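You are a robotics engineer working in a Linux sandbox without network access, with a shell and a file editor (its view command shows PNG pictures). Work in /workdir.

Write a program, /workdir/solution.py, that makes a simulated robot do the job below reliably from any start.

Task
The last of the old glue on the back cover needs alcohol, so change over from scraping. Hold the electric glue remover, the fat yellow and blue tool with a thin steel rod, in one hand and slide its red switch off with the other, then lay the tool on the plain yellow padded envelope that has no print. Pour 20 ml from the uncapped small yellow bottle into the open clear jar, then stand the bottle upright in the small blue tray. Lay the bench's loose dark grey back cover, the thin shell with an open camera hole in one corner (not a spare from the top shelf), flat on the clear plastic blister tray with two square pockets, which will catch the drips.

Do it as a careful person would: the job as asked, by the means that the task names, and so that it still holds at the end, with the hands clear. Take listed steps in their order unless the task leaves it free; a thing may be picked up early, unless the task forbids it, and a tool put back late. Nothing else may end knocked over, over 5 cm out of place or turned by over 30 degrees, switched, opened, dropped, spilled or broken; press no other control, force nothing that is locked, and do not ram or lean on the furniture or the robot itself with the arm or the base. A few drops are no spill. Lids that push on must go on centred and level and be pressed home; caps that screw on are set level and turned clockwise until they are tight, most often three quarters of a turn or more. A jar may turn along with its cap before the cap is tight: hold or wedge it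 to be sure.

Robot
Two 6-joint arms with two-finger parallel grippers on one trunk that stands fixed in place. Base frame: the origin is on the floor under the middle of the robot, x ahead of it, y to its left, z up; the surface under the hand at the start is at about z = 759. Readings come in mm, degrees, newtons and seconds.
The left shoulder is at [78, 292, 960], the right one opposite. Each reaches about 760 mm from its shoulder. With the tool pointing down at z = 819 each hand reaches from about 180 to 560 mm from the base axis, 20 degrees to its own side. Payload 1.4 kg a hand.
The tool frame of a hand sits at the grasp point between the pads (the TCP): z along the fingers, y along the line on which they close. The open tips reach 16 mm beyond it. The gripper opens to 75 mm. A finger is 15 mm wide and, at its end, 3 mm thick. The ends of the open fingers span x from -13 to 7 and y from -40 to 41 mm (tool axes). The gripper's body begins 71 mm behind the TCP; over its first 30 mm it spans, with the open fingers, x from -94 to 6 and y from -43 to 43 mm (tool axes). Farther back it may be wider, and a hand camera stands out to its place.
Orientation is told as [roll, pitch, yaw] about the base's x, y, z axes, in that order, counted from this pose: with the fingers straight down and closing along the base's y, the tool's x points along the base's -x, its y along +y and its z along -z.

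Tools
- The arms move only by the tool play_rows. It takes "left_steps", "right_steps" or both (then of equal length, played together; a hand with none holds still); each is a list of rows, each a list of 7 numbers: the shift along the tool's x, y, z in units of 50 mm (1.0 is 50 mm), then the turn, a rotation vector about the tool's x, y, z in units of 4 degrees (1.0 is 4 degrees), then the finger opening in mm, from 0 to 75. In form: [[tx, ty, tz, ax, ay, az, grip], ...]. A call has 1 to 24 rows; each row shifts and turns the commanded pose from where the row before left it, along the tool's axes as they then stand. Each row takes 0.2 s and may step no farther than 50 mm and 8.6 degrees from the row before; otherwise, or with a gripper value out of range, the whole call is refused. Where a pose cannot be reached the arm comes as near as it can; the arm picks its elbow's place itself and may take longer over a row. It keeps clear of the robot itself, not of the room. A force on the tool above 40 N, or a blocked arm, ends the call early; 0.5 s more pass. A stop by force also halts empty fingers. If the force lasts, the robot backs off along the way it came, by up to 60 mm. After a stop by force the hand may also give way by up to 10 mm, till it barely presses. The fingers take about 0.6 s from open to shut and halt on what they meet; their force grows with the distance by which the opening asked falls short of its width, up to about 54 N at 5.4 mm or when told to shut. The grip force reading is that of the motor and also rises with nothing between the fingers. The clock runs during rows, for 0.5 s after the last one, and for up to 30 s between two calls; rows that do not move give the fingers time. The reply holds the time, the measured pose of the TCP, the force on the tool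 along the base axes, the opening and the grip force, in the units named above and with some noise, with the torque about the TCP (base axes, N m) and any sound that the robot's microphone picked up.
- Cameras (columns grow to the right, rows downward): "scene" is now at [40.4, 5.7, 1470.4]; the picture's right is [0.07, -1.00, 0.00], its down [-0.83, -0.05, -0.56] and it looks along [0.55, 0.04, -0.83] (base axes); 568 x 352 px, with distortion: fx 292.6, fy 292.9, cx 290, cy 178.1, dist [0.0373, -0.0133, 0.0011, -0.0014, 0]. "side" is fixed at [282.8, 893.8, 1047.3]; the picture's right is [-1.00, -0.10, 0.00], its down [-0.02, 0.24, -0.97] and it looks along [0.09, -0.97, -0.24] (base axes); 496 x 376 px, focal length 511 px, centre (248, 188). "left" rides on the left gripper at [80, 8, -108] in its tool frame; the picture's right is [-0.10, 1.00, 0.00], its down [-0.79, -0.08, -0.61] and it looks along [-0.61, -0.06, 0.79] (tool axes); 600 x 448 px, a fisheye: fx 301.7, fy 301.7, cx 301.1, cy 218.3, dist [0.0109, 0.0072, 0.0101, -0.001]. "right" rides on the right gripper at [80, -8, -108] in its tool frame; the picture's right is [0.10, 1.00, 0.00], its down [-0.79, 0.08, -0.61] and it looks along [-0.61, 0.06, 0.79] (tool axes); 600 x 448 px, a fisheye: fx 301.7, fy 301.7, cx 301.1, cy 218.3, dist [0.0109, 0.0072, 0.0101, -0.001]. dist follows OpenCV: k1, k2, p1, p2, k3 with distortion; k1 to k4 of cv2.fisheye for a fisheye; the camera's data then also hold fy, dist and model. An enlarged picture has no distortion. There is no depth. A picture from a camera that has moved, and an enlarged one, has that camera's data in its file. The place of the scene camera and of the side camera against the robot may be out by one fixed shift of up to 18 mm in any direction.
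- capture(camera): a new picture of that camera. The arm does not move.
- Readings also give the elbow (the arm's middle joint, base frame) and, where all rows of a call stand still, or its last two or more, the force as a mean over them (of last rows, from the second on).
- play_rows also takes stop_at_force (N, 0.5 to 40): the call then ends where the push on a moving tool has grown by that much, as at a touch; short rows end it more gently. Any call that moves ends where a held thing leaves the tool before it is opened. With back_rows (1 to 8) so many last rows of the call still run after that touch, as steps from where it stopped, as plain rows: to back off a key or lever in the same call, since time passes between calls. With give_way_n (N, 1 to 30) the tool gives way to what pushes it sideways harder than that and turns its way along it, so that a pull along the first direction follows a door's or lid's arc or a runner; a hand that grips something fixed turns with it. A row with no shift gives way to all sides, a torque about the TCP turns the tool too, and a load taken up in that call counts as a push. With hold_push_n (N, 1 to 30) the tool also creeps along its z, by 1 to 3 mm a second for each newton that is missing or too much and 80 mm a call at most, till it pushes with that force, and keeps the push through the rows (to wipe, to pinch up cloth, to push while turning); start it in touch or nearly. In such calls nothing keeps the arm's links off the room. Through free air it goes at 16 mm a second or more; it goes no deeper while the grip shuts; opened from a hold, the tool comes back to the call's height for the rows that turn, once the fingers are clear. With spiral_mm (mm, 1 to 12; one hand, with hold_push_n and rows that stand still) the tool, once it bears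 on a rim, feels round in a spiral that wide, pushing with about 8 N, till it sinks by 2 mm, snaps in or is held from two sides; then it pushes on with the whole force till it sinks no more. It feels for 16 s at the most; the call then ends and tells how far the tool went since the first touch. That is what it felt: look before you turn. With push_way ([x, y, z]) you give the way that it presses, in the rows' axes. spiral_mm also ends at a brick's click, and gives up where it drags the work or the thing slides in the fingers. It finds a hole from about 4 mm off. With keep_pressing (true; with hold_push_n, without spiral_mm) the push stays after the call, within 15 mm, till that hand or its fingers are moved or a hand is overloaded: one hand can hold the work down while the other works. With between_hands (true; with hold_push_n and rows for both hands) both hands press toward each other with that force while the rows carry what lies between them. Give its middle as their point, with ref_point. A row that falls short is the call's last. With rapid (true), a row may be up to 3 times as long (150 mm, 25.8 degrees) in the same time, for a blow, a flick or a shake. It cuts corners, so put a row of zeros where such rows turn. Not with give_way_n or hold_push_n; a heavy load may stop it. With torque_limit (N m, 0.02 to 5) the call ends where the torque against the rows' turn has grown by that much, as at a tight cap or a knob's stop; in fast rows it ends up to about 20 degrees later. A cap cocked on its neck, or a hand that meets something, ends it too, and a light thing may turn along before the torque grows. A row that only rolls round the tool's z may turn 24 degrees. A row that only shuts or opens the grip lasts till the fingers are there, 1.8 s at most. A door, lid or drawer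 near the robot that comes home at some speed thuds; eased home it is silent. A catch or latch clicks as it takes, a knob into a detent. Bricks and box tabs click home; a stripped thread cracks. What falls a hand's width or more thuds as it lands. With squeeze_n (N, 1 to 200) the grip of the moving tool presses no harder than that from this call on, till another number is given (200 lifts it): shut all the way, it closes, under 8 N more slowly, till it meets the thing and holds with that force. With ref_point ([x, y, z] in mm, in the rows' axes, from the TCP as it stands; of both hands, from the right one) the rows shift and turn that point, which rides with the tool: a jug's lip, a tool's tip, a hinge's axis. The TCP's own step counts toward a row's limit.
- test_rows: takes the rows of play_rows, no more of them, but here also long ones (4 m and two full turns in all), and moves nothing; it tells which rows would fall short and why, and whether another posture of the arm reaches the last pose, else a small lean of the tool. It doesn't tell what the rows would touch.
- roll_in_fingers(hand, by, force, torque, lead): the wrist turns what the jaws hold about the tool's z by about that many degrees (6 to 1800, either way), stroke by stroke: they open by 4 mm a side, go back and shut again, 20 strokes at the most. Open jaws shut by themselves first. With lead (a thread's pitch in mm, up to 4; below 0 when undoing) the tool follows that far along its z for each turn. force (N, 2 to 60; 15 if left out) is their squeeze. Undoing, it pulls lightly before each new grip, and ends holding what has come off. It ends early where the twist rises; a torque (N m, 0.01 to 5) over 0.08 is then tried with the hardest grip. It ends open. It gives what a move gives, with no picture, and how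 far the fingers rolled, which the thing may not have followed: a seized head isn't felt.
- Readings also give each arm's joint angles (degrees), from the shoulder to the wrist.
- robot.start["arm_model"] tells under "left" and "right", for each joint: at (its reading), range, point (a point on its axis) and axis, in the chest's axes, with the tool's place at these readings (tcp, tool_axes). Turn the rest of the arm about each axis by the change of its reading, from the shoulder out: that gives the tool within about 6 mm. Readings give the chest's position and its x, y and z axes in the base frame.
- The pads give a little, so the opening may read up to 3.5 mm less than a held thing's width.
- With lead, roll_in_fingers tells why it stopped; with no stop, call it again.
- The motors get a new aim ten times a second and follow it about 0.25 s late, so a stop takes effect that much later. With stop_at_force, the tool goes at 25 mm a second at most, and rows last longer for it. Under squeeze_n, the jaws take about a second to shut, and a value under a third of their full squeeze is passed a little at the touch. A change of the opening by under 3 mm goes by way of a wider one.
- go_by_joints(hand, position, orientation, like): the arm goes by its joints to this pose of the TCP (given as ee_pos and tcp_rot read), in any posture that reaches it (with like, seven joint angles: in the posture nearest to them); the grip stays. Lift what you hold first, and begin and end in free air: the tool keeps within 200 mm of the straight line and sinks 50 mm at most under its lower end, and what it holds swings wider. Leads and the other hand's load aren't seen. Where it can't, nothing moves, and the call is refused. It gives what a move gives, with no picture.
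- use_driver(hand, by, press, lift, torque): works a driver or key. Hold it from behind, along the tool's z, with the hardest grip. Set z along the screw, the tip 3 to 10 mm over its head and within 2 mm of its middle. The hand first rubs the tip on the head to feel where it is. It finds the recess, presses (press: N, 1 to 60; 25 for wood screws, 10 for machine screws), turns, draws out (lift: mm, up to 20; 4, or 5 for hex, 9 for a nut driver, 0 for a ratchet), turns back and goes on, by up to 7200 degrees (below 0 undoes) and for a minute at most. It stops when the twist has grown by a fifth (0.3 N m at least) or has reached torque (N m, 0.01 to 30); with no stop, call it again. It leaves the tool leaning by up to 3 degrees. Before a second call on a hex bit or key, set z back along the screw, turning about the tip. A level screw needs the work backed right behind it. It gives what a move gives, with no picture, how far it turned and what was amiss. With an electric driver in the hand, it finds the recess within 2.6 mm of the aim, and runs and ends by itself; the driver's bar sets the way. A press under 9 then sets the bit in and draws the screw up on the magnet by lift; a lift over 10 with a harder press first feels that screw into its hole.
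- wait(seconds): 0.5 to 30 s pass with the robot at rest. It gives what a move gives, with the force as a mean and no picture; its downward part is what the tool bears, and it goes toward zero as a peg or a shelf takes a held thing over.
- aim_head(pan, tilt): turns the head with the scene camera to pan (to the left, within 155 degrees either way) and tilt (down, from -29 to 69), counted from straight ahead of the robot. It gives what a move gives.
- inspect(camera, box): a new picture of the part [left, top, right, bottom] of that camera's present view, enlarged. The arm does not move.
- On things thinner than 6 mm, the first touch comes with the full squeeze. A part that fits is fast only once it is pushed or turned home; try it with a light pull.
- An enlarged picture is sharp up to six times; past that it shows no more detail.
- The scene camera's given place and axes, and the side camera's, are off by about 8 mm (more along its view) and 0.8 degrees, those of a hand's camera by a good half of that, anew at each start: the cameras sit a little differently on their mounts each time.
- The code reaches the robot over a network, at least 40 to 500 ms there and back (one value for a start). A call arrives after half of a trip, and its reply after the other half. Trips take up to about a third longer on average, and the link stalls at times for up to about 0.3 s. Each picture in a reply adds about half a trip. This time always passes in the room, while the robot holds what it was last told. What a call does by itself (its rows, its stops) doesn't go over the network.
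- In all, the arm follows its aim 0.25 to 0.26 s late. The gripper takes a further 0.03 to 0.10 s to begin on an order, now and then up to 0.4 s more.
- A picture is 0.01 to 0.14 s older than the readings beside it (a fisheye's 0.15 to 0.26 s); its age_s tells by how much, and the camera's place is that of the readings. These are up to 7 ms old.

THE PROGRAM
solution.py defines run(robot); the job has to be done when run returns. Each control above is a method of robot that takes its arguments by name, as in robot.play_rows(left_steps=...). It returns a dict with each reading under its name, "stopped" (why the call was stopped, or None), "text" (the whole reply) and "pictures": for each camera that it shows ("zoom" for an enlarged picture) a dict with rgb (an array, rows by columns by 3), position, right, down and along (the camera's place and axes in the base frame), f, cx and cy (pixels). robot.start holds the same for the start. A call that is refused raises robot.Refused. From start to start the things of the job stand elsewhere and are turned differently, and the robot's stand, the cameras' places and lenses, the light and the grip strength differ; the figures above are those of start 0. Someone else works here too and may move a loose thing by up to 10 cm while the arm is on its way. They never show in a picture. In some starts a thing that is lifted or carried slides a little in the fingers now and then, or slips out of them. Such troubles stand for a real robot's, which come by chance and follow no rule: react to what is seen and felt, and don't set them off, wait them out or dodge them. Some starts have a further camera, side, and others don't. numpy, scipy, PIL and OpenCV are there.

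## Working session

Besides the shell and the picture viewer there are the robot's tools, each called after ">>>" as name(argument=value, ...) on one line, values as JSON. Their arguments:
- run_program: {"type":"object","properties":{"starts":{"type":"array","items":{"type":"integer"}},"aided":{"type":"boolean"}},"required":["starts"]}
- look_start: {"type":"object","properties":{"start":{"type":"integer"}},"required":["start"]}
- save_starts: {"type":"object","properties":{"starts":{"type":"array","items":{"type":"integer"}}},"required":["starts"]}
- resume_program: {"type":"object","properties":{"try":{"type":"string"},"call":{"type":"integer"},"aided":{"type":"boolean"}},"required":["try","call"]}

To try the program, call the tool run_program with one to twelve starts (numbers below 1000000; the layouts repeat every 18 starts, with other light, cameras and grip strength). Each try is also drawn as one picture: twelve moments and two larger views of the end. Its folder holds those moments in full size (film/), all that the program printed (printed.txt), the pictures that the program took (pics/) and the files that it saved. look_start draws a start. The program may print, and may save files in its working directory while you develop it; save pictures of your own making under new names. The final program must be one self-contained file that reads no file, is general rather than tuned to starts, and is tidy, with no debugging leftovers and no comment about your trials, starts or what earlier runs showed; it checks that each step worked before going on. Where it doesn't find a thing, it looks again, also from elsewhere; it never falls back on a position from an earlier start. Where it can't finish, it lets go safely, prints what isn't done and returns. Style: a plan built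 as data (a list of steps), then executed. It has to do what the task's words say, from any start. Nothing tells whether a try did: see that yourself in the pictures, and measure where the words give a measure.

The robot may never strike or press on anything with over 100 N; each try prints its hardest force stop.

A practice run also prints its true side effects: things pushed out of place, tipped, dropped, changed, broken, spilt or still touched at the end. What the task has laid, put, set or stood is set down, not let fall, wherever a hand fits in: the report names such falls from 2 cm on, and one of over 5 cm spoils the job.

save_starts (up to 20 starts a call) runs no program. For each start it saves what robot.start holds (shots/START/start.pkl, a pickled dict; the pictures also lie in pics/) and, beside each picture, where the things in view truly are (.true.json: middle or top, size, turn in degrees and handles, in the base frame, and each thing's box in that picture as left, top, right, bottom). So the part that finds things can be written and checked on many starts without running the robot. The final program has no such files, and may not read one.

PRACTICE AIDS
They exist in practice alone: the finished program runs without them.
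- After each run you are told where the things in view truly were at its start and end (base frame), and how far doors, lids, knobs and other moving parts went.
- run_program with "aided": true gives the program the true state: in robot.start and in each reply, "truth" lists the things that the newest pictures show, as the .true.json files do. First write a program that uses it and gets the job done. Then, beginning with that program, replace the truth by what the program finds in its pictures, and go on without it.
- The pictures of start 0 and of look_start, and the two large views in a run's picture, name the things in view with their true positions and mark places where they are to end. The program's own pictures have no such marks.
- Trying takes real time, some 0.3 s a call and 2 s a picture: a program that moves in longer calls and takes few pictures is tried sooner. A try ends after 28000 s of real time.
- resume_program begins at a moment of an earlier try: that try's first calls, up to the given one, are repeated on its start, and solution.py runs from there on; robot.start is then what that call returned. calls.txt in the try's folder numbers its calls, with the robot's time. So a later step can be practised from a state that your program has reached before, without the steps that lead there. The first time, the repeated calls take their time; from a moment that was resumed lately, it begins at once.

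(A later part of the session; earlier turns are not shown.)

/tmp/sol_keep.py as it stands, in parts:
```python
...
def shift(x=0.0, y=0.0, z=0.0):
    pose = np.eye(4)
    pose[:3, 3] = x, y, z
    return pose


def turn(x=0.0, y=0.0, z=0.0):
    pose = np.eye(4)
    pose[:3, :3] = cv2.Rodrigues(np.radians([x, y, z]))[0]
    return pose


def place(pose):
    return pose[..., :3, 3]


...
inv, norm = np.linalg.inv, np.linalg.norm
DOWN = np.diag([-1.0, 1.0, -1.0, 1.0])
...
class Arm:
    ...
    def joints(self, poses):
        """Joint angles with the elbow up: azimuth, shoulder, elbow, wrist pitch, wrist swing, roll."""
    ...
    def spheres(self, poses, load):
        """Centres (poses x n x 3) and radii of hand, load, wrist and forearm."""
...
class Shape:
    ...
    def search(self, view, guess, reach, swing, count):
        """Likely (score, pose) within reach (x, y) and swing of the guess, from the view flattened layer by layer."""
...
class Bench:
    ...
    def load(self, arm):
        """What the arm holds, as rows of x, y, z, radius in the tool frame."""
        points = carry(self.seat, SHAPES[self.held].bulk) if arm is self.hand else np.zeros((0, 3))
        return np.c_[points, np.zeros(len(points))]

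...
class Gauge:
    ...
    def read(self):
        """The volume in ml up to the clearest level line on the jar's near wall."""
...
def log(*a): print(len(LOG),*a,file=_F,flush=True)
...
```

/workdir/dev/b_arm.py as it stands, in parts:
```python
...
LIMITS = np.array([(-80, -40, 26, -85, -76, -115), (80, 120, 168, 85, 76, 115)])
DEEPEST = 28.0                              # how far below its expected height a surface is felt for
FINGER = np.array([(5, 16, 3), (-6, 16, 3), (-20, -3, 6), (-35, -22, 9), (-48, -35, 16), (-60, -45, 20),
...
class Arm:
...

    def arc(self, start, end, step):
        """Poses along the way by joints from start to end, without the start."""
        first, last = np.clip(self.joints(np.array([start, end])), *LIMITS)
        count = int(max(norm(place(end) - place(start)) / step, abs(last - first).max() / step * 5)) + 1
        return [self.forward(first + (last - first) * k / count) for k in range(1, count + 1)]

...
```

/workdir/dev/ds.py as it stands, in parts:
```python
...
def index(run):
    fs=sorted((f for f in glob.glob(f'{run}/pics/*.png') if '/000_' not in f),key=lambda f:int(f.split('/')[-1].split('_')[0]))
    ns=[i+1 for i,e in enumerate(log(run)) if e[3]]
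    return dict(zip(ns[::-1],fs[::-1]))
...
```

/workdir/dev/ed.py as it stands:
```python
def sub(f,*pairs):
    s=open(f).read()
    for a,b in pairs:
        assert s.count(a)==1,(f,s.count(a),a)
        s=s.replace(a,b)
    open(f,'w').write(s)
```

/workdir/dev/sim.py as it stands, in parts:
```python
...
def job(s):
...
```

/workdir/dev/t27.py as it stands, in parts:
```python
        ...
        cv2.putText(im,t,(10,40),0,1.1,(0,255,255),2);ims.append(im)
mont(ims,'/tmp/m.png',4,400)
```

```bash
cd /workdir/dev; cat f_plan.py; cat dbg.py; cat mk.sh; cat a_geom.py
```

```text
    def clear_away(self):
        """Set down what is still held on a free spot, and take the hands out of the way."""
        if self.held:
            arm, name = self.hand, self.held
            self.park(self.other(arm))
            poses = [put(self.things[name], [*place(self.things[name])[:2], TABLE]) @ pose for pose in ROUND]
            goals = [pose @ inv(self.seat) for pose in (poses[:1] if SHAPES[name].turns else poses)]
            goal = goals[self.ease(arm, [[goal] for goal in goals]).argmax()]
            self.travel(arm, shift(z=50) @ goal)
            arm.lower(shift(z=-15) @ goal)
            self.let_go()
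        self.park(*self.arms)


# ---------------------------------------------------------------- the plan

Step = namedtuple("Step", "text holding action arguments")
TOOL, BOTTLE, COVER = ("tool", "envelope"), ("bottle", "tray"), ("cover", "blister")    # a thing and where it goes
PLAN = [
    Step("find the things", None, Job.prepare, ()),
    Step("slide the glue remover's switch off", TOOL, Job.switch_off, ()),
    Step("lay the glue remover on the envelope", TOOL, Job.lay, TOOL),
    Step("pour 20 ml into the jar", BOTTLE, Job.pour, (20,)),
    Step("stand the bottle in the blue tray", BOTTLE, Job.lay, BOTTLE),
    Step("lay the back cover on the blister tray", COVER, Job.lay, COVER),
    Step("take the hands clear", None, Job.clear_away, ()),
]
ATTEMPTS = 6


def carry_out(job, step):
    """Do the step, first picking up what it needs in the hand; returns None, or why it could not be done.

    Where it keeps failing, the thing is put back and taken afresh.
    """
    for attempt in range(ATTEMPTS):
        try:
            if step.holding and (job.held != step.holding[0] or attempt in (2, 4)):
                if job.held:
                    job.clear_away()
                job.take(*step.holding)
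            return step.action(job, *step.arguments)
        except Trouble as trouble:
            reason = str(trouble)
    return reason


def run(robot):
    job = Job(robot)
    for step in PLAN:
        reason = carry_out(job, step)
        if reason:
            print(f"Not done: {step.text} ({reason})")

import pickle, time, traceback, inspect as _i
np.set_printoptions(suppress=True,precision=1,linewidth=200)
LOG=[];TRUTH={};_F=open('log.txt','w');VIEWS=[];_T0=time.time()
def log(*a): print(len(LOG),*a,file=_F,flush=True)
_call=Link.call
def _logged(self,control,**a):
    r=_call(self,control,**a)
    LOG.append((control,a,{k:v for k,v in r.items() if k!='pictures'},{c:{k:v for k,v in p.items() if k!='rgb'} for c,p in r.get('pictures',{}).items()},dict((k,v) for k,v in self.reading.items() if k not in('pictures','truth','text','arm_model'))))
    extra=[l for l in r['text'].split('\n') if l.split(':')[0] not in r or l.startswith('sound')] if control=='play_rows' else []
    if r['stopped'] or extra: log('  #',control,r['stopped'],extra)
    return r
Link.call=_logged
_follow=Arm.follow
def _f(a,path,opening=None,**o):
    ok=_follow(a,path,opening,**o);r=a.link.reading
    log('   mv',a.name[0],[f.function for f in _i.stack(0)[1:4] if f.function not in('move','w')][0],len(path),'at',place(a.pose),'lag',place(a.pose)-place(a.aim),turning(a.pose@inv(a.aim)),'F',r[a.name+'_contact_force'],'w',a.width,r[a.name+'_finger_force'],'t',r['t'])
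    return ok
Arm.follow=_f
def _name(s): return next((k for k,v in [*SHAPES.items(),*(('tool%d'%r,t) for r,t in TOOL_SHAPES.items())] if v is s),'jar' if s.height==64 else 'fingers')
_merit=Shape.merit;_find=Shape.find;_in=[0]
def _save(s,view,P,m,guess=None):
    n=_name(s);im=np.ascontiguousarray((view.rgb[:,:,::-1]*255*(.6+.4*view.clear[...,None])).astype(np.uint8))
    for u in view.pixels(s.dots(P,view)[:,:3]): cv2.circle(im,tuple(int(x*8) for x in np.clip(u,-1e3,1e4)),7,(0,255,0),-1,cv2.LINE_AA,3)
    cv2.putText(im,'%s %.2f'%(n,m),(5,40),0,.7,(0,255,255),2);cv2.imwrite('v%03d_%s.jpg'%(len(LOG),n),im,[1,80])
    who=[f.function for f in _i.stack(0)[2:9] if f.function not in('match','<genexpr>','w')]
    VIEWS.append(dict(n=len(LOG),name=n,pose=view.pose,focal=view.focal,centre=view.centre,P=P,m=m,guess=guess,who=who,gain=getattr(view,'gain',None),clear=cv2.imencode('.png',(view.clear*255).astype(np.uint8))[1]))
    log('see',n,who[0],'%.2f'%m,place(P),'tilt',P[:2,2]*57.3,'yaw %.1f'%heading(P),'' if guess is None else ('d',np.round(place(P)-place(guess),1).tolist()))
def _m(s,view,P):
    m=_merit(s,view,P)
    if not _in[0]:_save(s,view,P,m)
    return m
def _fd(s,view,guess,*a,**k):
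    _in[0]=1;P,m=_find(s,view,guess,*a,**k);_in[0]=0;_save(s,view,P,m,guess);return P,m
Shape.merit=_m;Shape.find=_fd
_view=Camera.view
def _v(c,*p):
    v=_view(c,*p);v.gain=c.gain;return v
Camera.view=_v
def _wrap(n):
    f=getattr(Job,n)
    def w(j,*a,**k):
        log('>>',n,[x if isinstance(x,(str,int,list)) else getattr(x,'name','') for x in a],'cpu %.0f wall %.0f'%(time.process_time(),time.time()-_T0))
        try: r=f(j,*a,**k)
        except Exception as e:
            log('!!',n,repr(e))
            if n in('take','lay','switch_off','pour'):print(len(LOG),n,e)
            raise
        if n=='check_hold' and j.held:G=inv(j.seat);log('   grip',place(G),'z',G[:3,2]*57.3,'y',G[:3,1]*57.3)
        return r
    setattr(Job,n,w)
for _n in('take','approach','lay','switch_off','pour','survey','check_hold','look','park','meter','sweep','roll_back','clear_away','prepare'):_wrap(_n)
PLAN=[s._replace(action=getattr(Job,s.action.__name__)) for s in PLAN]
_ss=Job.see_switch
def _s2(j,*a):
    t,s=_ss(j,*a);log('switch',str(s)[0],'tip',place(inv(t)@a[0].pose@shift(z=16)));return t,s
Job.see_switch=_s2
_ll=Job.lamp_lit
def _l3(j,p,t):
    r=_ll(j,p,t);log('lamp',str(r)[0],'tip',place(inv(t)@p.pose@shift(z=16)));return r
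Job.lamp_lit=_l3
_low=Arm.lower
def _l2(a,*p):
    h=_low(a,*p);log('lowered %.1f'%h);return h
Arm.lower=_l2
_track=Gauge.track;_read=Gauge.read;_J=[]
def _tr(g,v):
    g.v=v;g.P=_track(g,v);return g.P
def _rd(g):
    j=_J[0]
    try:r=_read(g)
    except Trouble:log('gauge failed');raise
    v=g.v;VIEWS.append(dict(n=len(LOG),name='gauge',pose=v.pose,focal=v.focal,centre=v.centre,P=g.jar,m=g.level,gain=v.gain,clear=cv2.imencode('.png',(v.clear*255).astype(np.uint8))[1]))
    B=j.hand.pose@j.seat;j.last=r-np.median(j.first_volumes or [r]);log('gauge %.2f level %.2f sharp %.2f/%.2f'%(j.last,g.level,g.shape.sharpness(v,g.jar),g.sharpness),'tilt %.1f'%np.degrees(np.arccos(B[2,2])),'t',j.link.reading['t']);return r
Gauge.track=_tr;Gauge.read=_rd
_init=Job.__init__
def _i2(j,r):_J.append(j);_init(j,r)
Job.__init__=_i2
_run=run
def run(robot):
    try:_run(robot)
    except Exception: print(traceback.format_exc()[-900:])
    finally:
        print('ml %.1f'%getattr(_J[0],'last',-1),'calls',len(LOG));log('end cpu %.0f wall %.0f'%(time.process_time(),time.time()-_T0));pickle.dump(LOG,open('log.pkl','wb'));pickle.dump(VIEWS,open('views.pkl','wb'))
cd /workdir/dev; cat a_geom.py b_arm.py c_vision.py d_shapes.py e_job.py ${1:-f_plan.py} ${2-dbg.py} > ../solution.py; python -m pyflakes ../solution.py 2>/dev/null | grep -v redefinition; python -c "import ast;ast.parse(open('../solution.py').read())"
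from collections import Counter, namedtuple

import cv2
import numpy as np
from scipy.spatial import ConvexHull
from scipy.spatial.distance import cdist
from scipy.spatial.transform import Rotation

TABLE = 759.0


class Trouble(Exception):
    """A step cannot be finished."""


# ---------------------------------------------------------------- poses (4 x 4, mm and degrees)

def shift(x=0.0, y=0.0, z=0.0):
    pose = np.eye(4)
    pose[:3, 3] = x, y, z
    return pose


def turn(x=0.0, y=0.0, z=0.0):
    pose = np.eye(4)
    pose[:3, :3] = cv2.Rodrigues(np.radians([x, y, z]))[0]
    return pose


def place(pose):
    return pose[..., :3, 3]


def turning(pose):
    return Rotation.from_matrix(pose[:3, :3]).as_rotvec(degrees=True)


def heading(pose):
    return np.degrees(np.arctan2(pose[1, 0], pose[0, 0]))


def carry(pose, points):
    return np.asarray(points, float) @ np.swapaxes(pose[..., :3, :3], -1, -2) + (
        place(pose) if pose.ndim == 2 else place(pose)[:, None])


def put(pose, point):
    """The same orientation at another place."""
    return shift(*(np.asarray(point) - place(pose))) @ pose


def upright(pose):
    return shift(*place(pose)) @ turn(z=heading(pose))


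def unit(vectors):
    return vectors / (np.linalg.norm(vectors, axis=-1, keepdims=True) + 1e-9)


def straight(start, end, step=20.0, swing=6.0):
    """Poses along the straight way from start to end, without the start."""
    way, angle = place(end) - place(start), turning(inv(start) @ end)
    count = int(np.ceil(max(np.linalg.norm(way) / step, np.linalg.norm(angle) / swing, 1e-6)))
    return [shift(*way * k) @ start @ turn(*angle * k) for k in np.arange(1, count + 1) / count]


def downward(yaw=0.0, lean=0.0):
    """Fingers down, leaning toward the yaw direction; a negative lean lifts the camera."""
    return turn(z=yaw) @ turn(y=-lean) @ DOWN


inv, norm = np.linalg.inv, np.linalg.norm
DOWN = np.diag([-1.0, 1.0, -1.0, 1.0])
```

```bash
cd /workdir/dev; sed -n 262,318p e_job.py; cat sim.py; cat simall.sh; cat /workdir/solution.py | head -60
```

```text
        if self.shape.sharpness(view, jar) < 0.85 * self.sharpness:
            starts = [shift(*ray * depth) @ self.jar @ shift(0, y, z)
                      for depth in (-0.04, 0, 0.04) for y in (-1, 1) for z in (-2, 0, 2)]
            jar = max((self.shape.fit(view, start, (30, 30, 20, 3, 3, 0.1), 1.5) for start in starts),
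                      key=lambda pose: self.shape.sharpness(view, pose))
            self.sharpness = max(self.shape.sharpness(view, jar), 0.4)
        return jar

    def read(self):
        """The volume in ml up to the clearest level line on the jar's near wall."""
        for _ in range(3):
            view = self.camera.view(carry(self.jar, self.shape.points), 10)
            jar, heights = self.track(view), np.arange(self.level - 2.5, 54, 0.1)
            dots = np.vstack([self.arc + [0, 0, z, 0, 0, 0] for z in heights])
            strength = view.profiles(np.c_[carry(jar, dots[:, :3]), dots[:, 3:] @ jar[:3, :3].T], np.zeros(1))[0]
            strength = strength.reshape(len(heights), -1).mean(1)
            if min(strength.max(), self.shape.sharpness(view, jar)) > 0.3:
                top = (strength - 0.85 * strength.max()).clip(min=0) * (abs(heights - heights[strength.argmax()]) < 0.7)
                self.jar, self.level = jar, top @ heights / top.sum()
                return np.pi * JAR_RADIUS ** 2 * self.level / 1000
        raise Trouble("the level in the jar cannot be read")


# ---------------------------------------------------------------- the steps

class Job(Bench):
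    def __init__(self, robot):
        super().__init__(robot)
        self.tried = Counter()          # how often each grip of each thing was tried
        self.first_volumes = []         # read in the jar before any pouring

    def stances(self, name):
        """The poses that the thing may be taken to have: a round one has many."""
        return [self.things[name] @ pose for pose in (ROUND[:1] if SHAPES[name].turns else ROUND)]

    def like(self, name, expected):
        """The thing's pose; if it is round, turned as expected."""
        return self.things[name] if SHAPES[name].turns else put(expected, place(self.things[name]))

    def grip_merits(self, name, target):
        """For each arm and grip: how well the thing can be taken and used with it, even if it nods in the fingers."""
        uses = [[[shift(z=up) @ pose for up in (0, 50)] for pose in poses]
                for poses in (self.stances(name), [self.things[target] @ rest for rest in SUPPORTS[target].rests])]
        if name == "bottle":
            uses.append([[self.things["jar"] @ pouring(*pour, tilt) for tilt in POUR_TILTS] for pour in POURS])
        merits = {}
        for index, grip in enumerate(HANDLING[name].grips):
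            for arm in self.arms:
                ease = [np.mean([self.ease(arm, np.array(ways) @ grip @ turn(y=nod), name) for nod in (-7, 0, 7)], 0)
                        .max() for ways in uses]
                merits[arm, index] = min(ease) + sum(ease) / 4 - index / 40 - 0.3 * self.tried[name, arm, index]
        return merits

    def approach(self, name, target):
        """Choose arm and grip, and look at the thing from above. Returns them with the thing's pose."""
        for _ in range(6):
            merits = self.grip_merits(name, target)
"""kinematic dry run with perfect perception: python sim.py [jitter seed]"""
import sys,pickle,json,glob,inspect as _i
from vt import *
exec(open('e_job.py').read()+open('f_plan.py').read())
class R:
    class Refused(Exception):pass
    def wait(s,seconds): s.t+=seconds;return dict(t=s.t)
def job(s):
    r=R();r.t=0;r.start=pickle.load(open(f'../shots/{s}/start.pkl','rb'));j=Job(r);T={}
    for f in glob.glob(f'../shots/{s}/pics/*.true.json'):
        for t in json.load(open(f))['things']:T[t['name']]=t
    for k,n in NAMES.items():
        if n in T:j.things[k]=shift(*T[n]['centre'][:2],TABLE)@turn(z=T[n]['yaw'])
    j.things['cap']=shift(-83,271)@j.things['tool'];j.all=T
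    for a in j.arms:a.true=a.aim
    return j
_pose=Arm.pose.fget
Arm.pose=property(lambda a:getattr(a,'true',None) if hasattr(a,'true') else _pose(a))
Arm.width=property(lambda a:HANDLING[J.held].width if J.hand is a else a.opening)
def note(k,v,who):
    if k not in W or v<W[k][0]:W[k]=(v,who)
def follow(a,path,opening=None,**o):
    if opening is not None:a.opening=float(opening)
    path=[p for b,c in zip([a.aim,*path],path) for p in straight(b,c,15,4)];P=np.array(path)
    st=[f.function for f in _i.stack(0)[1:8]];step=next((f for f in st if f in('take','lay','switch_off','pour','prepare','clear_away')),'?')
    who=step+':'+str(J.held)+':'+'/'.join(f for f in st[:st.index(step)] if f not in('move',))[:22] if step!='?' else '?'
    o=a.opening;a.opening=max(a.width,0) if J.hand is a else o;S=a.spheres(P,J.load(a));a.opening=o
    b=J.other(a);note('slack',a.slack(P[-1:]).min() if 'park' not in st else 99,who);W['rows']=(W.get('rows',(0,))[0]+len(P),'')
    if 'stroke' not in st and not(step=='switch_off' and 'settle' in st):note('arms',gaps_between(S,b.spheres(b.pose[None],J.load(b))).min(),who)
    for n in OBSTACLES:
        if n!=J.held and n in J.things and not(n==CUR[0] and ('settle' in st or 'let_go' in st or 'grip' in st)) and not(n=='tray' and CUR[0]=='bottle' and step=='lay'):note('room',J.gaps(n,S).min(),who+'>'+n)
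    if 'travel' in st:note('low',(S[0][...,2]-S[1]).min()-TABLE,who)
    if J.held=='bottle' and J.hand is a and 'meter' not in st:note('tilt',-np.degrees(np.arccos((P@J.seat)[:,2,2].min().clip(max=1))),who)
    a.aim=a.true=path[-1]
    if 'meter' in st: J.link.reading['t']+=2;J.vol=max(getattr(J,'vol',0),2.2*(np.degrees(np.arccos((a.true@J.seat)[2,2].clip(max=1)))-78))
    return True
Arm.follow=follow
def lower(a,g,press=4):a.move(g);return 0
Arm.lower=lower
Job.prepare=lambda j:j.park(*j.arms);PLAN[0]=PLAN[0]._replace(action=lambda j:prepare(j))
def prepare(j):j.park(*j.arms)
def spot(j,arm,name,*a,**k):
    s=j.cameras[arm].share_seen(arm.pose[None],j.outline(name),j.blockers(arm))[0];f=_i.stack(0)[1].function
    if f in('look','meter','take'):note('seen',100*s,f+':'+name)
    if name=='blister' and J.held:W['bl']=(0,W.get('bl',(0,''))[1]+'%.0f '%(100*s))
    return True
Job.spot=spot;Job.check_hold=lambda j:None
def see(j,p,t,r):j.n=getattr(j,'n',0)+1;return t,j.n>5
Job.see_switch=see;Job.lamp_lit=lambda *a:False
class G:
    level=26.5
    def read(s):J.link.reading['t']+=.5;return 60+getattr(J,'vol',0)
def watch(j,w,post):
    j.travel(w,post);W['post']=(norm(place(post@j.cameras[w].seat)-place(j.things['jar'])),'slack%.0f'%w.slack(post[None])[0]);return G()
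Job.watch=watch
_take=Job.take
def take(j,n,t):CUR[0]=n;_take(j,n,t);W['hands']=(0,W.get('hands',(0,''))[1]+j.hand.name[0])
Job.take=take
if __name__=='__main__':
  jit=float(sys.argv[1]) if len(sys.argv)>1 else 0;rng=np.random.default_rng(int(sys.argv[2]) if len(sys.argv)>2 else 0)
  for s in (map(int,sys.argv[3:]) if len(sys.argv)>3 else range(18)):
    J=job(s);W={};CUR=[None];t0=time.time()
    if len(J.things)<8:print(s,'missing',set(SHAPES)-set(J.things));continue
    for n in J.things:J.things[n]=shift(*rng.normal(size=2)*jit)@J.things[n]
    for step in PLAN:
        r=carry_out(J,step)
        if r:print('  NOT',step.text,r)
    ok=dict(slack=4,arms=24,room=15,low=25,tilt=-45,seen=55)
    print(s,'%.0fs'%(time.time()-t0),' '.join('%s=%.0f%s'%(k,v[0],'(%s)'%v[1] if v[0]<ok.get(k,999) and v[1] else '') for k,v in W.items() if k!='rows'))
(python sim.py $1 $2 0 1 2 3 4 5 6 7 8 > /tmp/a.txt & python sim.py $1 $2 9 10 11 12 13 14 15 16 17 >/tmp/b.txt; wait); cat /tmp/a.txt /tmp/b.txt | sed 's/ [0-9]*s / /; s/ arms=25//; s/ low=50//; s/ hands=0/ /; s/ post=.*slack[0-9-]*)//; s/ tilt=-[23][0-9]//'
from collections import Counter, namedtuple

import cv2
import numpy as np
from scipy.spatial import ConvexHull
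from scipy.spatial.distance import cdist
from scipy.spatial.transform import Rotation

TABLE = 759.0


class Trouble(Exception):
    """A step cannot be finished."""


# ---------------------------------------------------------------- poses (4 x 4, mm and degrees)

def shift(x=0.0, y=0.0, z=0.0):
    pose = np.eye(4)
    pose[:3, 3] = x, y, z
    return pose


def turn(x=0.0, y=0.0, z=0.0):
    pose = np.eye(4)
    pose[:3, :3] = cv2.Rodrigues(np.radians([x, y, z]))[0]
    return pose


def place(pose):
    return pose[..., :3, 3]


def turning(pose):
    return Rotation.from_matrix(pose[:3, :3]).as_rotvec(degrees=True)


def heading(pose):
    return np.degrees(np.arctan2(pose[1, 0], pose[0, 0]))


def carry(pose, points):
    return np.asarray(points, float) @ np.swapaxes(pose[..., :3, :3], -1, -2) + (
        place(pose) if pose.ndim == 2 else place(pose)[:, None])


def put(pose, point):
    """The same orientation at another place."""
    return shift(*(np.asarray(point) - place(pose))) @ pose


def upright(pose):
    return shift(*place(pose)) @ turn(z=heading(pose))


def unit(vectors):
    return vectors / (np.linalg.norm(vectors, axis=-1, keepdims=True) + 1e-9)


def straight(start, end, step=20.0, swing=6.0):
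```

```bash
cd /workdir/dev; cat > t37.py <<'E'
import pickle,re,collections
D=pickle.load(open('/workdir/runs/012_start0/probe.pkl','rb'))
C=collections.Counter()
for p,t in D:
    C[re.sub(r'[-\d\.]+(, [-\d\.]+)*','#',t)[:230]]+=1
for k,v in C.most_common(20):print(v,repr(k))
print(D[0][1]);print(D[5][1])
E
python t37.py
```

```text
494 "right hand would fall short: row # (row #: the arm would meet the robot's body; short by # mm and # degrees; no clear posture reaches the last pose from here)"
94 'every row is in reach'
50 "right hand would fall short: row # (row #: the arm would meet the robot's body; short by # mm and # degrees; no clear posture reaches the last pose from here; it does with the tool turned by [#] degrees about the base axes)"
37 'right hand would fall short: row # (row #: joint # at its end (# is at the shoulder); short by # mm and # degrees; no clear posture reaches the last pose from here)'
23 'right hand would fall short: row # (row #: joint # at its end (# is at the shoulder); short by # mm and # degrees; no clear posture reaches the last pose from here; it does with the tool turned by [#] degrees about the base axes)'
2 "right hand would fall short: row # (row #: the arm would meet the robot's body; short by # mm and # degrees; another posture of the arm reaches the last pose)"
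right hand would fall short: row 15, 16, 17, 18, 19, 20, 21, 22, 23 (row 15: the arm would meet the robot's body; short by 12.0 mm and 0.0 degrees; no clear posture reaches the last pose from here)
right hand would fall short: row 20, 21, 22, 23 (row 20: the arm would meet the robot's body; short by 4.0 mm and 0.0 degrees; no clear posture reaches the last pose from here; it does with the tool turned by [-26.0, 8.0, 12.0] degrees about the base axes)
```

```bash
cd /workdir/dev; cat > t38.py <<'E'
import pickle,re
from sim import *
D=pickle.load(open('/workdir/runs/012_start0/probe.pkl','rb'))
J=job(0);a=J.arms[1];a.opening=58
rows=[]
for p,t in D:
    p=np.array(p)
    m=re.search(r"row (\d+): (the arm would meet|joint \d)[^;]*; short by ([\d.]+) mm and ([\d.]+)",t)
    if m: rows.append((p,int(m[1])-1,m[2],float(m[3]),float(m[4])))
    else: rows.append((p,None,None,0,0))
pickle.dump(rows,open('/tmp/rows.pkl','wb'))
import collections
print(collections.Counter(r[2] for r in rows))
B=[r for r in rows if r[2]=='the arm would meet']
print('short',np.percentile([r[3] for r in B],[0,10,50,90,100]),'row',np.percentile([r[1] for r in B],[0,10,50,90,100]))
import matplotlib;matplotlib.use('Agg');import matplotlib.pyplot as plt
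fig,ax=plt.subplots(2,2,figsize=(16,12))
P=np.array([r[0][r[1]] for r in B]);q=a.joints(P)
C,R=a.spheres(P,np.zeros((0,4)))
ax[0,0].scatter(P[:,1,3],P[:,0,3],c=P[:,2,3],cmap='jet');ax[0,0].set_title('tcp y,x col z')
k=(C[:,:-5,0]-R[:-5]).argmin(1);mn=C[np.arange(len(C)),k];rr=R[k]
ax[0,1].scatter(mn[:,1],mn[:,0]-rr,c=mn[:,2],cmap='jet');ax[0,1].set_title('hand min x')
ax[1,0].scatter(mn[:,2],mn[:,0]-rr,c=mn[:,1],cmap='jet');ax[1,0].set_title('z, min x col y')
ax[1,1].scatter(q[:,1],q[:,2],c=mn[:,0]-rr,cmap='jet')
plt.savefig('/tmp/m.png',dpi=70)
E
python t38.py
```

```text
Counter({'the arm would meet': 546, None: 94, 'joint 4': 36, 'joint 6': 24})
short [ 3.  4.  8. 12. 13.] row [ 2.  9. 13. 18. 22.]Traceback (most recent call last):
  File "/workdir/dev/t38.py", line 16, in <module>
    import matplotlib;matplotlib.use('Agg');import matplotlib.pyplot as plt
    ^^^^^^^^^^^^^^^^^
ModuleNotFoundError: No module named 'matplotlib'
```

View /tmp/m.png

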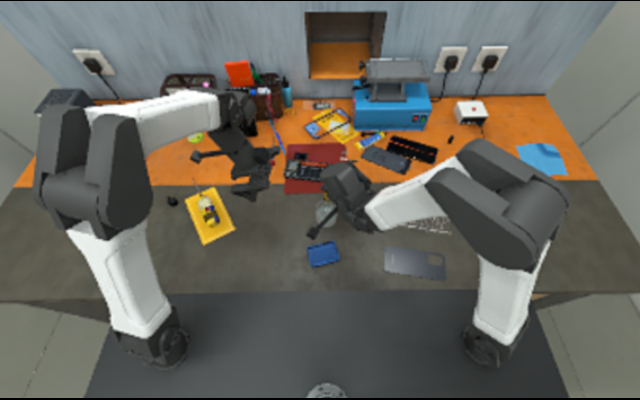

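```bash
cd /workdir/dev; cat > pl.py <<'E'
import cv2,numpy as np
def sc(x,y,c,title,W=620,H=460):
    im=np.full((H,W,3),255,np.uint8);x,y,c=map(np.asarray,(x,y,c))
    u=45+(x-x.min())/np.ptp(x)*(W-60);v=H-25-(y-y.min())/np.ptp(y)*(H-55)
    col=cv2.applyColorMap(((c-c.min())/(np.ptp(c)+1e-9)*255).astype(np.uint8)[:,None],cv2.COLORMAP_JET)[:,0]
    for a,b,k in zip(u,v,col):cv2.circle(im,(int(a),int(b)),3,tuple(map(int,k)),-1)
    for t in np.linspace(0,1,7):
        cv2.putText(im,'%.0f'%(x.min()+t*np.ptp(x)),(int(30+t*(W-60)),H-5),0,.4,(0,0,0),1)
        cv2.putText(im,'%.0f'%(y.min()+t*np.ptp(y)),(2,int(H-22-t*(H-55))),0,.4,(0,0,0),1)
    cv2.putText(im,title+' col %.0f..%.0f'%(c.min(),c.max()),(50,15),0,.5,(0,0,0),1);return im
def show(*ims): cv2.imwrite('/tmp/m.png',np.vstack([np.hstack(ims[i:i+2]) for i in range(0,len(ims),2)]))
E
python - <<'E'
s=open('/workdir/dev/t38.py').read()
s=s[:s.index('import matplotlib')]+'''
from pl import *
P=np.array([shift(r[3])@r[0][r[1]] for r in B]);q=a.joints(P)
C,R=a.spheres(P,np.zeros((0,4)))
k=(C[:,:-5,0]-R[:-5]).argmin(1);mn=C[np.arange(len(C)),k];rr=R[k]
show(sc(P[:,1,3],P[:,0,3],P[:,2,3],'tcp y,x col z'),sc(mn[:,1],mn[:,0]-rr,mn[:,2],'hand y,minx col z'),sc(mn[:,2],mn[:,0]-rr,mn[:,1],'z,minx col y'),sc(q[:,1],q[:,2],mn[:,0]-rr,'q2,q3'))
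'''
open('/workdir/dev/t38.py','w').write(s)
E
python t38.py
```

```text
Counter({'the arm would meet': 546, None: 94, 'joint 4': 36, 'joint 6': 24})
short [ 3.  4.  8. 12. 13.] row [ 2.  9. 13. 18. 22.]
```

View /tmp/m.png

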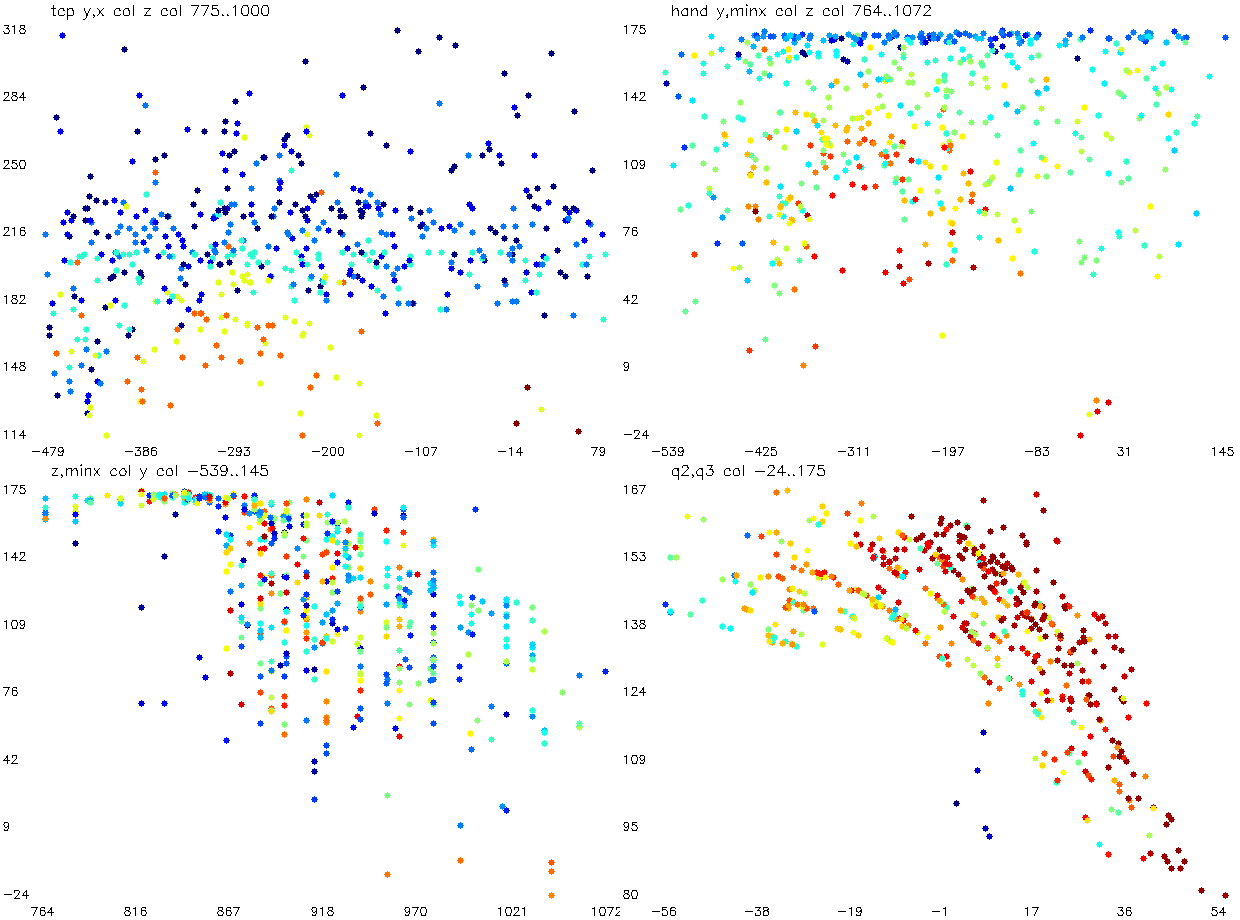

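```bash
cd /workdir/dev; cat > t39.py <<'E'
import pickle
from sim import *
from scipy.optimize import least_squares
from pl import *
J=job(0);a=J.arms[1];a.opening=58
rows=pickle.load(open('/tmp/rows.pkl','rb'))
B=[r for r in rows if r[2]=='the arm would meet']
P=np.array([shift(min(r[3]-2,10))@r[0][r[1]] for r in B]);q=np.radians(a.joints(P))
C,R=a.spheres(P,np.zeros((0,4)));C=C[:,:-5];R=R[:-5]
def parts(p,C,q):
    x,y,z,m,r,h,ru,mx,mr=p
    d=np.stack([C[...,0]-x,abs(C[...,1])-y,C[...,2]-z],-1)
    box=norm(d.clip(min=0),axis=-1)+d.max(-1).clip(max=0)-m
    e=np.stack([norm(C[...,:2]-a.shoulder[:2],axis=-1),(C[...,2]-h).clip(min=0)],-1);col=norm(e,axis=-1)-r
    out=np.stack([np.cos(q[:,0]),np.sin(q[:,0]),0*q[:,0]],-1);u=np.sin(q[:,1])[:,None]*out+np.cos(q[:,1])[:,None]*[0,0,1]
    w=C-(a.shoulder+20*out)[:,None];t=(w*u[:,None]).sum(-1).clip(0,264);up=norm(w-t[...,None]*u[:,None],axis=-1)-ru
    mast=np.hypot(C[...,0]-mx,C[...,1])-mr
    return np.array([(g-R).min(1) for g in (box,col,up,mast)])
p=least_squares(lambda p:parts(p,C,q).min(0),[150,420,860,20,60,960,50,-60,50],loss='soft_l1',f_scale=2).x
G=parts(p,C,q);print(p.round(1),np.bincount(G.argmin(0)),np.percentile(G.min(0),[0,1,5,25,50,75,95,99,100]).round(1))
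OK=np.array([x for r in rows for x in r[0][:r[1]]]);Co,_=a.spheres(OK,np.zeros((0,4)));Go=parts(p,Co[:,:-5],np.radians(a.joints(OK))).min(0);print('ok poses',np.percentile(Go,[0,.1,1,5]))
show(sc(P[:,1,3],G.min(0),G.argmin(0),'y,res'),sc(P[:,2,3],G.min(0),G.argmin(0),'z,res'))
for i in np.argsort(-G.min(0))[:12]:print(place(P[i]).round(),np.degrees(q[i]).round(),G[:,i].round())
E
python t39.py
```

```text
[177.3 442.6 874.1  -8.9  48.7 959.5  52.7 -30.8  21.1] [429   7 105   5] [-24.1 -19.3 -14.3  -2.6   0.2   2.3   4.5   7.5  10. ]
ok poses [-21.76 -19.18 -10.6    1.4 ]
[ 210. -156.  870.] [ 41. -35. 158.  22.   5.  -7.] [ 12.  18.  10. 209.]
[ 245. -233.  870.] [ 28. -36. 158.  26. -16.  24.] [ 29.  16.   9. 244.]
[ 162. -222.  910.] [ 49. -29. 141.  74. -23. 105.] [ 28.  31.   8. 138.]
[ 136. -214.  950.] [ 27. -35. 136.  80.   0.  73.] [ 69.  27.   8. 155.]
[ 220. -452.  800.] [-46.   4. 144.  27. -11.  67.] [  8. 114. 108. 416.]
[ 177. -414.  910.] [ -3. -30. 150.  61. -24. -87.] [ 28.  25.   8. 313.]
[ 165. -347.  950.] [ -2. -36. 136.  80.   0. -75.] [ 69.  28.   7. 274.]
[ 169. -231.  910.] [ 52. -31. 143.  68.   0. -76.] [ 29.  28.   7. 184.]
[ 220. -433.  800.] [-23.  -1. 153.  22. -35.  80.] [  6.  92.  76. 374.]
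[ 182. -347.  910.] [-40. -32. 143.  69.   0.  81.] [ 29.  30.   6. 330.]
[ 173. -322.  950.] [ 26. -31. 137.  80. -11. -62.] [ 68.  27.   6. 242.]
[ 192. -254.  800.] [ 12.  -3. 153.  30.   0.  22.] [  9.   6.   6. 248.]
```

```bash
cd /workdir/dev; grep -n -B2 -A2 "robot's body" ../runs/011_start23/log.txt | cut -c1-330 | head -50; python - <<'E'
import pickle
L=pickle.load(open('/workdir/runs/011_start23/log.pkl','rb'))
for i,l in enumerate(L):
    if "robot's body" in l[2]['text']:
        print(i,len(list(l[1].values())[0]),L[i-1][4]['t'],l[4]['t']);print(l[2]['text'][:500]);break
E
```

```text
267 22 336.3 347.9
t: 347.9
left_ee_pos: [261.0, 469.1, 983.0]
left_tcp_rot: [-0.1, 0.9, 10.4]
left_contact_force: [1.3, 1.8, -0.2]
left_moment: [-0.02, -0.04, 0.01]
left_gripper_width: 74.9
left_finger_force: 0.1
left_joint angles: [-35.8, 7.2, 0.0, 96.4, 77.3, 90.3, -25.4]
left_elbow: [103.0, 329.9, 1221.0]
right_ee_pos: [202.8, -256.1, 905.8]
right_tcp_rot: [4.4, -1.2, 7.2]
right_contact_force: [-2.0, -0.4, -1.4]
right_moment: [0.02, -0.05, -0.03]
right_gripper_width: 58.1
right_finger_force: 0.0
right_joint an
```

```bash
cd /workdir/dev; python - <<'E'
import pickle
L=pickle.load(open('/workdir/runs/011_start23/log.pkl','rb'))
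for i,l in enumerate(L[266:272],266):
    if l[0]=='play_rows':print(i,len(list(l[1].values())[0]),l[4]['t'],l[4]['right_ee_pos'],[x for x in l[2]['text'].split('\n') if 'short' in x], l[2]['stopped'])
E
grep -n "^26[4-9] \|^27[0-2] " ../runs/011_start23/log.txt | cut -c1-250
```

```text
267 22 347.9 [202.8, -256.1, 905.8] ["right hand out of reach, approached as far as the arm can: row 14 (row 14: the arm would meet the robot's body; short by 4.0 mm and 8.0 degrees)"] None
268 10 348.9 [202.9, -256.0, 905.9] ["right hand out of reach, approached as far as the arm can: row 1 (row 1: the arm would meet the robot's body; short by 4.0 mm and 7.0 degrees)"] None
269 10 350.1 [202.9, -256.0, 905.9] ["right hand out of reach, approached as far as the arm can: row 1 (row 1: the arm would meet the robot's body; short by 4.0 mm and 7.0 degrees)"] None
270 10 351.3 [203.0, -256.0, 906.0] ["right hand out of reach, approached as far as the arm can: row 1 (row 1: the arm would meet the robot's body; short by 5.0 mm and 7.0 degrees)"] None
271 10 352.4 [203.0, -256.0, 906.0] ["right hand out of reach, approached as far as the arm can: row 1 (row 1: the arm would meet the robot's body; short by 4.0 mm and 7.0 degrees)"] None
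336:264 see bottle spot 0.84 [273.6  18.3 763.3] tilt [ 0.3 -0.6] yaw -63.0 ('d', [-1.0, -3.3, 12.5])
337:265 see tray spot 1.00 [275.4  17.1 763.1] tilt [ 0.3 -0.1] yaw -72.4 ('d', [0.4, -1.0, 1.7])
338:265 >> take ['cover', 'blister'] cpu 158 wall 815
339:265 >> approach ['cover', 'blister'] cpu 158 wall 815
340:265 >> park ['left'] cpu 158 wall 815
341:265 >> look ['right', 'cover', ''] cpu 158 wall 815
342:266    mv r travel 8 at [ 272.4 -228.   906.5] lag [-0.1  3.   1.5] [ 0.2 -0.2  0.5] F [3.9, 1.0, 1.6] w 58.1 0.0 t 336.3
343:267 see cover spot 1.00 [ 249.7 -236.7  762.9] tilt [1.5 0.4] yaw 170.4 ('d', [-39.7, -3.9, 3.9])
344:267 >> park ['left'] cpu 166 wall 830
345:267 >> look ['right', 'cover', ''] cpu 166 wall 830
346:268    mv r travel 22 at [ 202.8 -256.1  905.8] lag [0. 0. 0.] [ 0. -0. -0.] F [-2.0, -0.4, -1.4] w 58.1 0.0 t 347.9
347:268 !! look Trouble('the right arm was stopped on its way')
348:268 !! approach Trouble('the right arm was stopped on its way')
349:268 !! take Trouble('the right arm was stopped on its way')
350:268 >> take ['cover', 'blister'] cpu 166 wall 838
351:268 >> approach ['cover', 'blister'] cpu 166 wall 838
352:268 >> park ['left'] cpu 166 wall 838
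353:268 >> look ['right', 'cover', ''] cpu 166 wall 838
354:269    mv r travel 10 at [ 202.9 -256.   905.9] lag [0. 0. 0.] [ 0. -0. -0.] F [-0.7, -0.4, -1.1] w 58.1 0.0 t 348.9
355:269 !! look Trouble('the right arm was stopped on its way')
356:269 !! approach Trouble('the right arm was stopped on its way')
357:269 !! take Trouble('the right arm was stopped on its way')
358:269 >> take ['cover', 'blister'] cpu 166 wall 839
359:269 >> approach ['cover', 'blister'] cpu 166 wall 839
360:269 >> park ['left'] cpu 167 wall 840
361:269 >> look ['right', 'cover', ''] cpu 167 wall 840
362:270    mv r travel 10 at [ 202.9 -256.   905.9] lag [0. 0. 0.] [ 0.  0. -0.] F [-0.7, -0.8, -1.4] w 58.1 0.0 t 350.1
363:270 !! look Trouble('the right arm was stopped on its way')
364:270 !! approach Trouble('the right arm was stopped on its way')
365:270 !! take Trouble('the right arm was stopped on its way')
366:270 >> take ['cover', 'blister'] cpu 167 wall 841
367:270 >> approach ['cover', 'blister'] cpu 167 wall 841
368:270 >> park ['left'] cpu 167 wall 842
369:270 >> look ['right', 'cover', ''] cpu 167 wall 842
370:271    mv r travel 10 at [ 203. -256.  906.] lag [0. 0. 0.] [ 0.  0. -0.] F [-1.1, -1.2, -1.5] w 58.1 0.1 t 351.3
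371:271 !! look Trouble('the right arm was stopped on its way')
372:271 !! approach Trouble('the right arm was stopped on its way')
373:271 !! take Trouble('the right arm was stopped on its way')
374:271 >> take ['cover', 'blister'] cpu 167 wall 843
375:271 >> approach ['cover', 'blister'] cpu 167 wall 843
376:271 >> park ['left'] cpu 167 wall 844
377:271 >> look ['right', 'cover', ''] cpu 167 wall 844
378:272    mv r travel 10 at [ 203. -256.  906.] lag [0. 0. 0.] [ 0.  0. -0.] F [-0.8, -1.3, -2.0] w 58.1 0.1 t 352.4
379:272 !! look Trouble('the right arm was stopped on its way')
380:272 !! approach Trouble('the right arm was stopped on its way')
381:272 !! take Trouble('the right arm was stopped on its way')
382:272 >> take ['cover', 'blister'] cpu 167 wall 845
383:272 >> approach ['cover', 'blister'] cpu 167 wall 845
384:272 >> park ['left'] cpu 168 wall 846
385:272 >> look ['right', 'cover', ''] cpu 168 wall 846
```

```bash
cd /workdir/dev; python - <<'E'
from ed import sub
sub('b_arm.py',('''    def arc(self, start, end, step):''','''    def body_gaps(self, spheres):
        """For each pose of the spheres, the least gap from hand and load to the robot's platform or the upper arm."""
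        centres, radii, upper = spheres[0][:, :-5], spheres[1][:-5], spheres[0][:, -5:-4] - self.shoulder
        platform = np.maximum(centres[..., 0] - PLATFORM_FRONT, centres[..., 2] - PLATFORM_TOP)
        share = ((centres - self.shoulder) * upper).sum(-1, keepdims=True) / (upper ** 2).sum(-1, keepdims=True)
        beside = norm(centres - self.shoulder - share.clip(0, 1) * upper, axis=-1) - 76
        return (np.minimum(platform, beside) - radii).min(1)

    def arc(self, start, end, step):'''),
('DEEPEST = 28.0 ','PLATFORM_FRONT, PLATFORM_TOP = 175.0, 875.0  # with the margin that the arms keep from it\nDEEPEST = 28.0 '))
E
cat > t40.py <<'E'
import pickle
from sim import *
J=job(0);a=J.arms[1];a.opening=58
rows=pickle.load(open('/tmp/rows.pkl','rb'))
B=[r for r in rows if r[2]=='the arm would meet']
P=np.array([shift(min(r[3]-2,10))@r[0][r[1]] for r in B])
g=a.body_gaps(a.spheres(P,np.zeros((0,4))));print(np.percentile(g,[0,1,5,25,50,75,95,99,100]).round(1))
q=a.joints(P)
for i in np.argsort(-g)[:8]:print(place(P[i]).round(),q[i].round(),g[i].round())
print()
for i in np.argsort(g)[:5]:print(place(P[i]).round(),q[i].round(),g[i].round())
p=shift(202.8,-256.1,905.8)@turn(z=7.2)@turn(y=-1.2)@turn(x=4.4)@DOWN
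print(a.body_gaps(a.spheres(p[None],np.zeros((0,4)))))
E
python t40.py; cat vt.py | head -20
```

```text
[-86.3 -63.3 -28.8 -10.   -7.   -5.   -0.8   3.5 109. ]
[ 136.    2. 1000.] [ 87.   8.  93.  80. -35.  91.] 109.0
[ 118.   -9. 1000.] [ 90.   1. 100.  74. -35.  82.] 109.0
[ 114.   53. 1000.] [ 90.   7.  94.  61. -31.  58.] 109.0
[136.   2. 950.] [ 87.   5. 107.  64. -35.  83.] 59.0
[125.  16. 910.] [ 89.   7. 115.  49. -34.  73.] 19.0
[ 162. -222.  910.] [ 49. -29. 141.  74. -23. 105.] 4.0
[ 210. -156.  870.] [ 41. -35. 158.  22.   5.  -7.] 3.0
[ 177. -414.  910.] [ -3. -30. 150.  61. -24. -87.] 3.0

[ 123. -436.  775.] [-73.  18. 143.  31.   3.  14.] -86.0
[ 129. -436.  800.] [-67.  25. 130.  49.   2.   5.] -80.0
[ 132. -435.  800.] [-65.  34. 122.  56.   2.   3.] -78.0
[ 132. -466.  775.] [-64.  12. 146.  23.   0. -12.] -76.0
[ 212. -454.  775.] [-60.   3. 160.   1.  32. -61.] -75.0
[-18.55]
import sys;sys.path.insert(0,'/workdir/dev')
from ds import *;from mont import mont
import time
for f in('a_geom','b_arm','c_vision','d_shapes'): exec(open(f'/workdir/dev/{f}.py').read())
np.set_printoptions(suppress=True,precision=2,linewidth=200)
NAMES=dict(envelope='wide padded envelope',cover='phone back cover',blister='two-pocket blister tray',tray='screw tray',jar='alcohol jar',bottle='yellow needle bottle',tool='electric glue remover')
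RUNS=[f'/workdir/runs/005_start{i}' for i in range(6)]
def campose(c):
    P=np.eye(4);u,_,v=np.linalg.svd(np.array([c['right'],c['down'],c['along']]).T);P[:3,:3]=u@v;P[:3,3]=c['position'];return P
def grey(rgb):
    p=rgb.reshape(-1,3)[::7]/255.;s=1-p.min(1)/(p.max(1)+1e-3);return np.median(p[(s<.3)&(p.max(1)>.25)&(p.max(1)<.7)],0)
def handpose(c,name):
    r=c['reading'];roll,pitch,yaw=r[name+'_tcp_rot'];return shift(*r[name+'_ee_pos'])@turn(z=yaw)@turn(y=pitch)@turn(x=roll)@DOWN
def view(run,n,hide=True):
    c=load(run,n);g=grey(load(run,tags(run)['fingers '+c['camera']][0])['rgb'])
    v=View(c['rgb']/255.*g.mean()/g,campose(c),c['f'],np.array([c['cx'],c['cy']])-.5);v.hand=handpose(c,c['camera']);v.width=c['reading'][c['camera']+'_gripper_width']
    if hide:
        S=hand_spheres(v.width,1)[:4*len(FINGER),:3]
        for s in(-1,1): v.hide(carry(v.hand,S[S[:,1]*s>0]))
    return v
```

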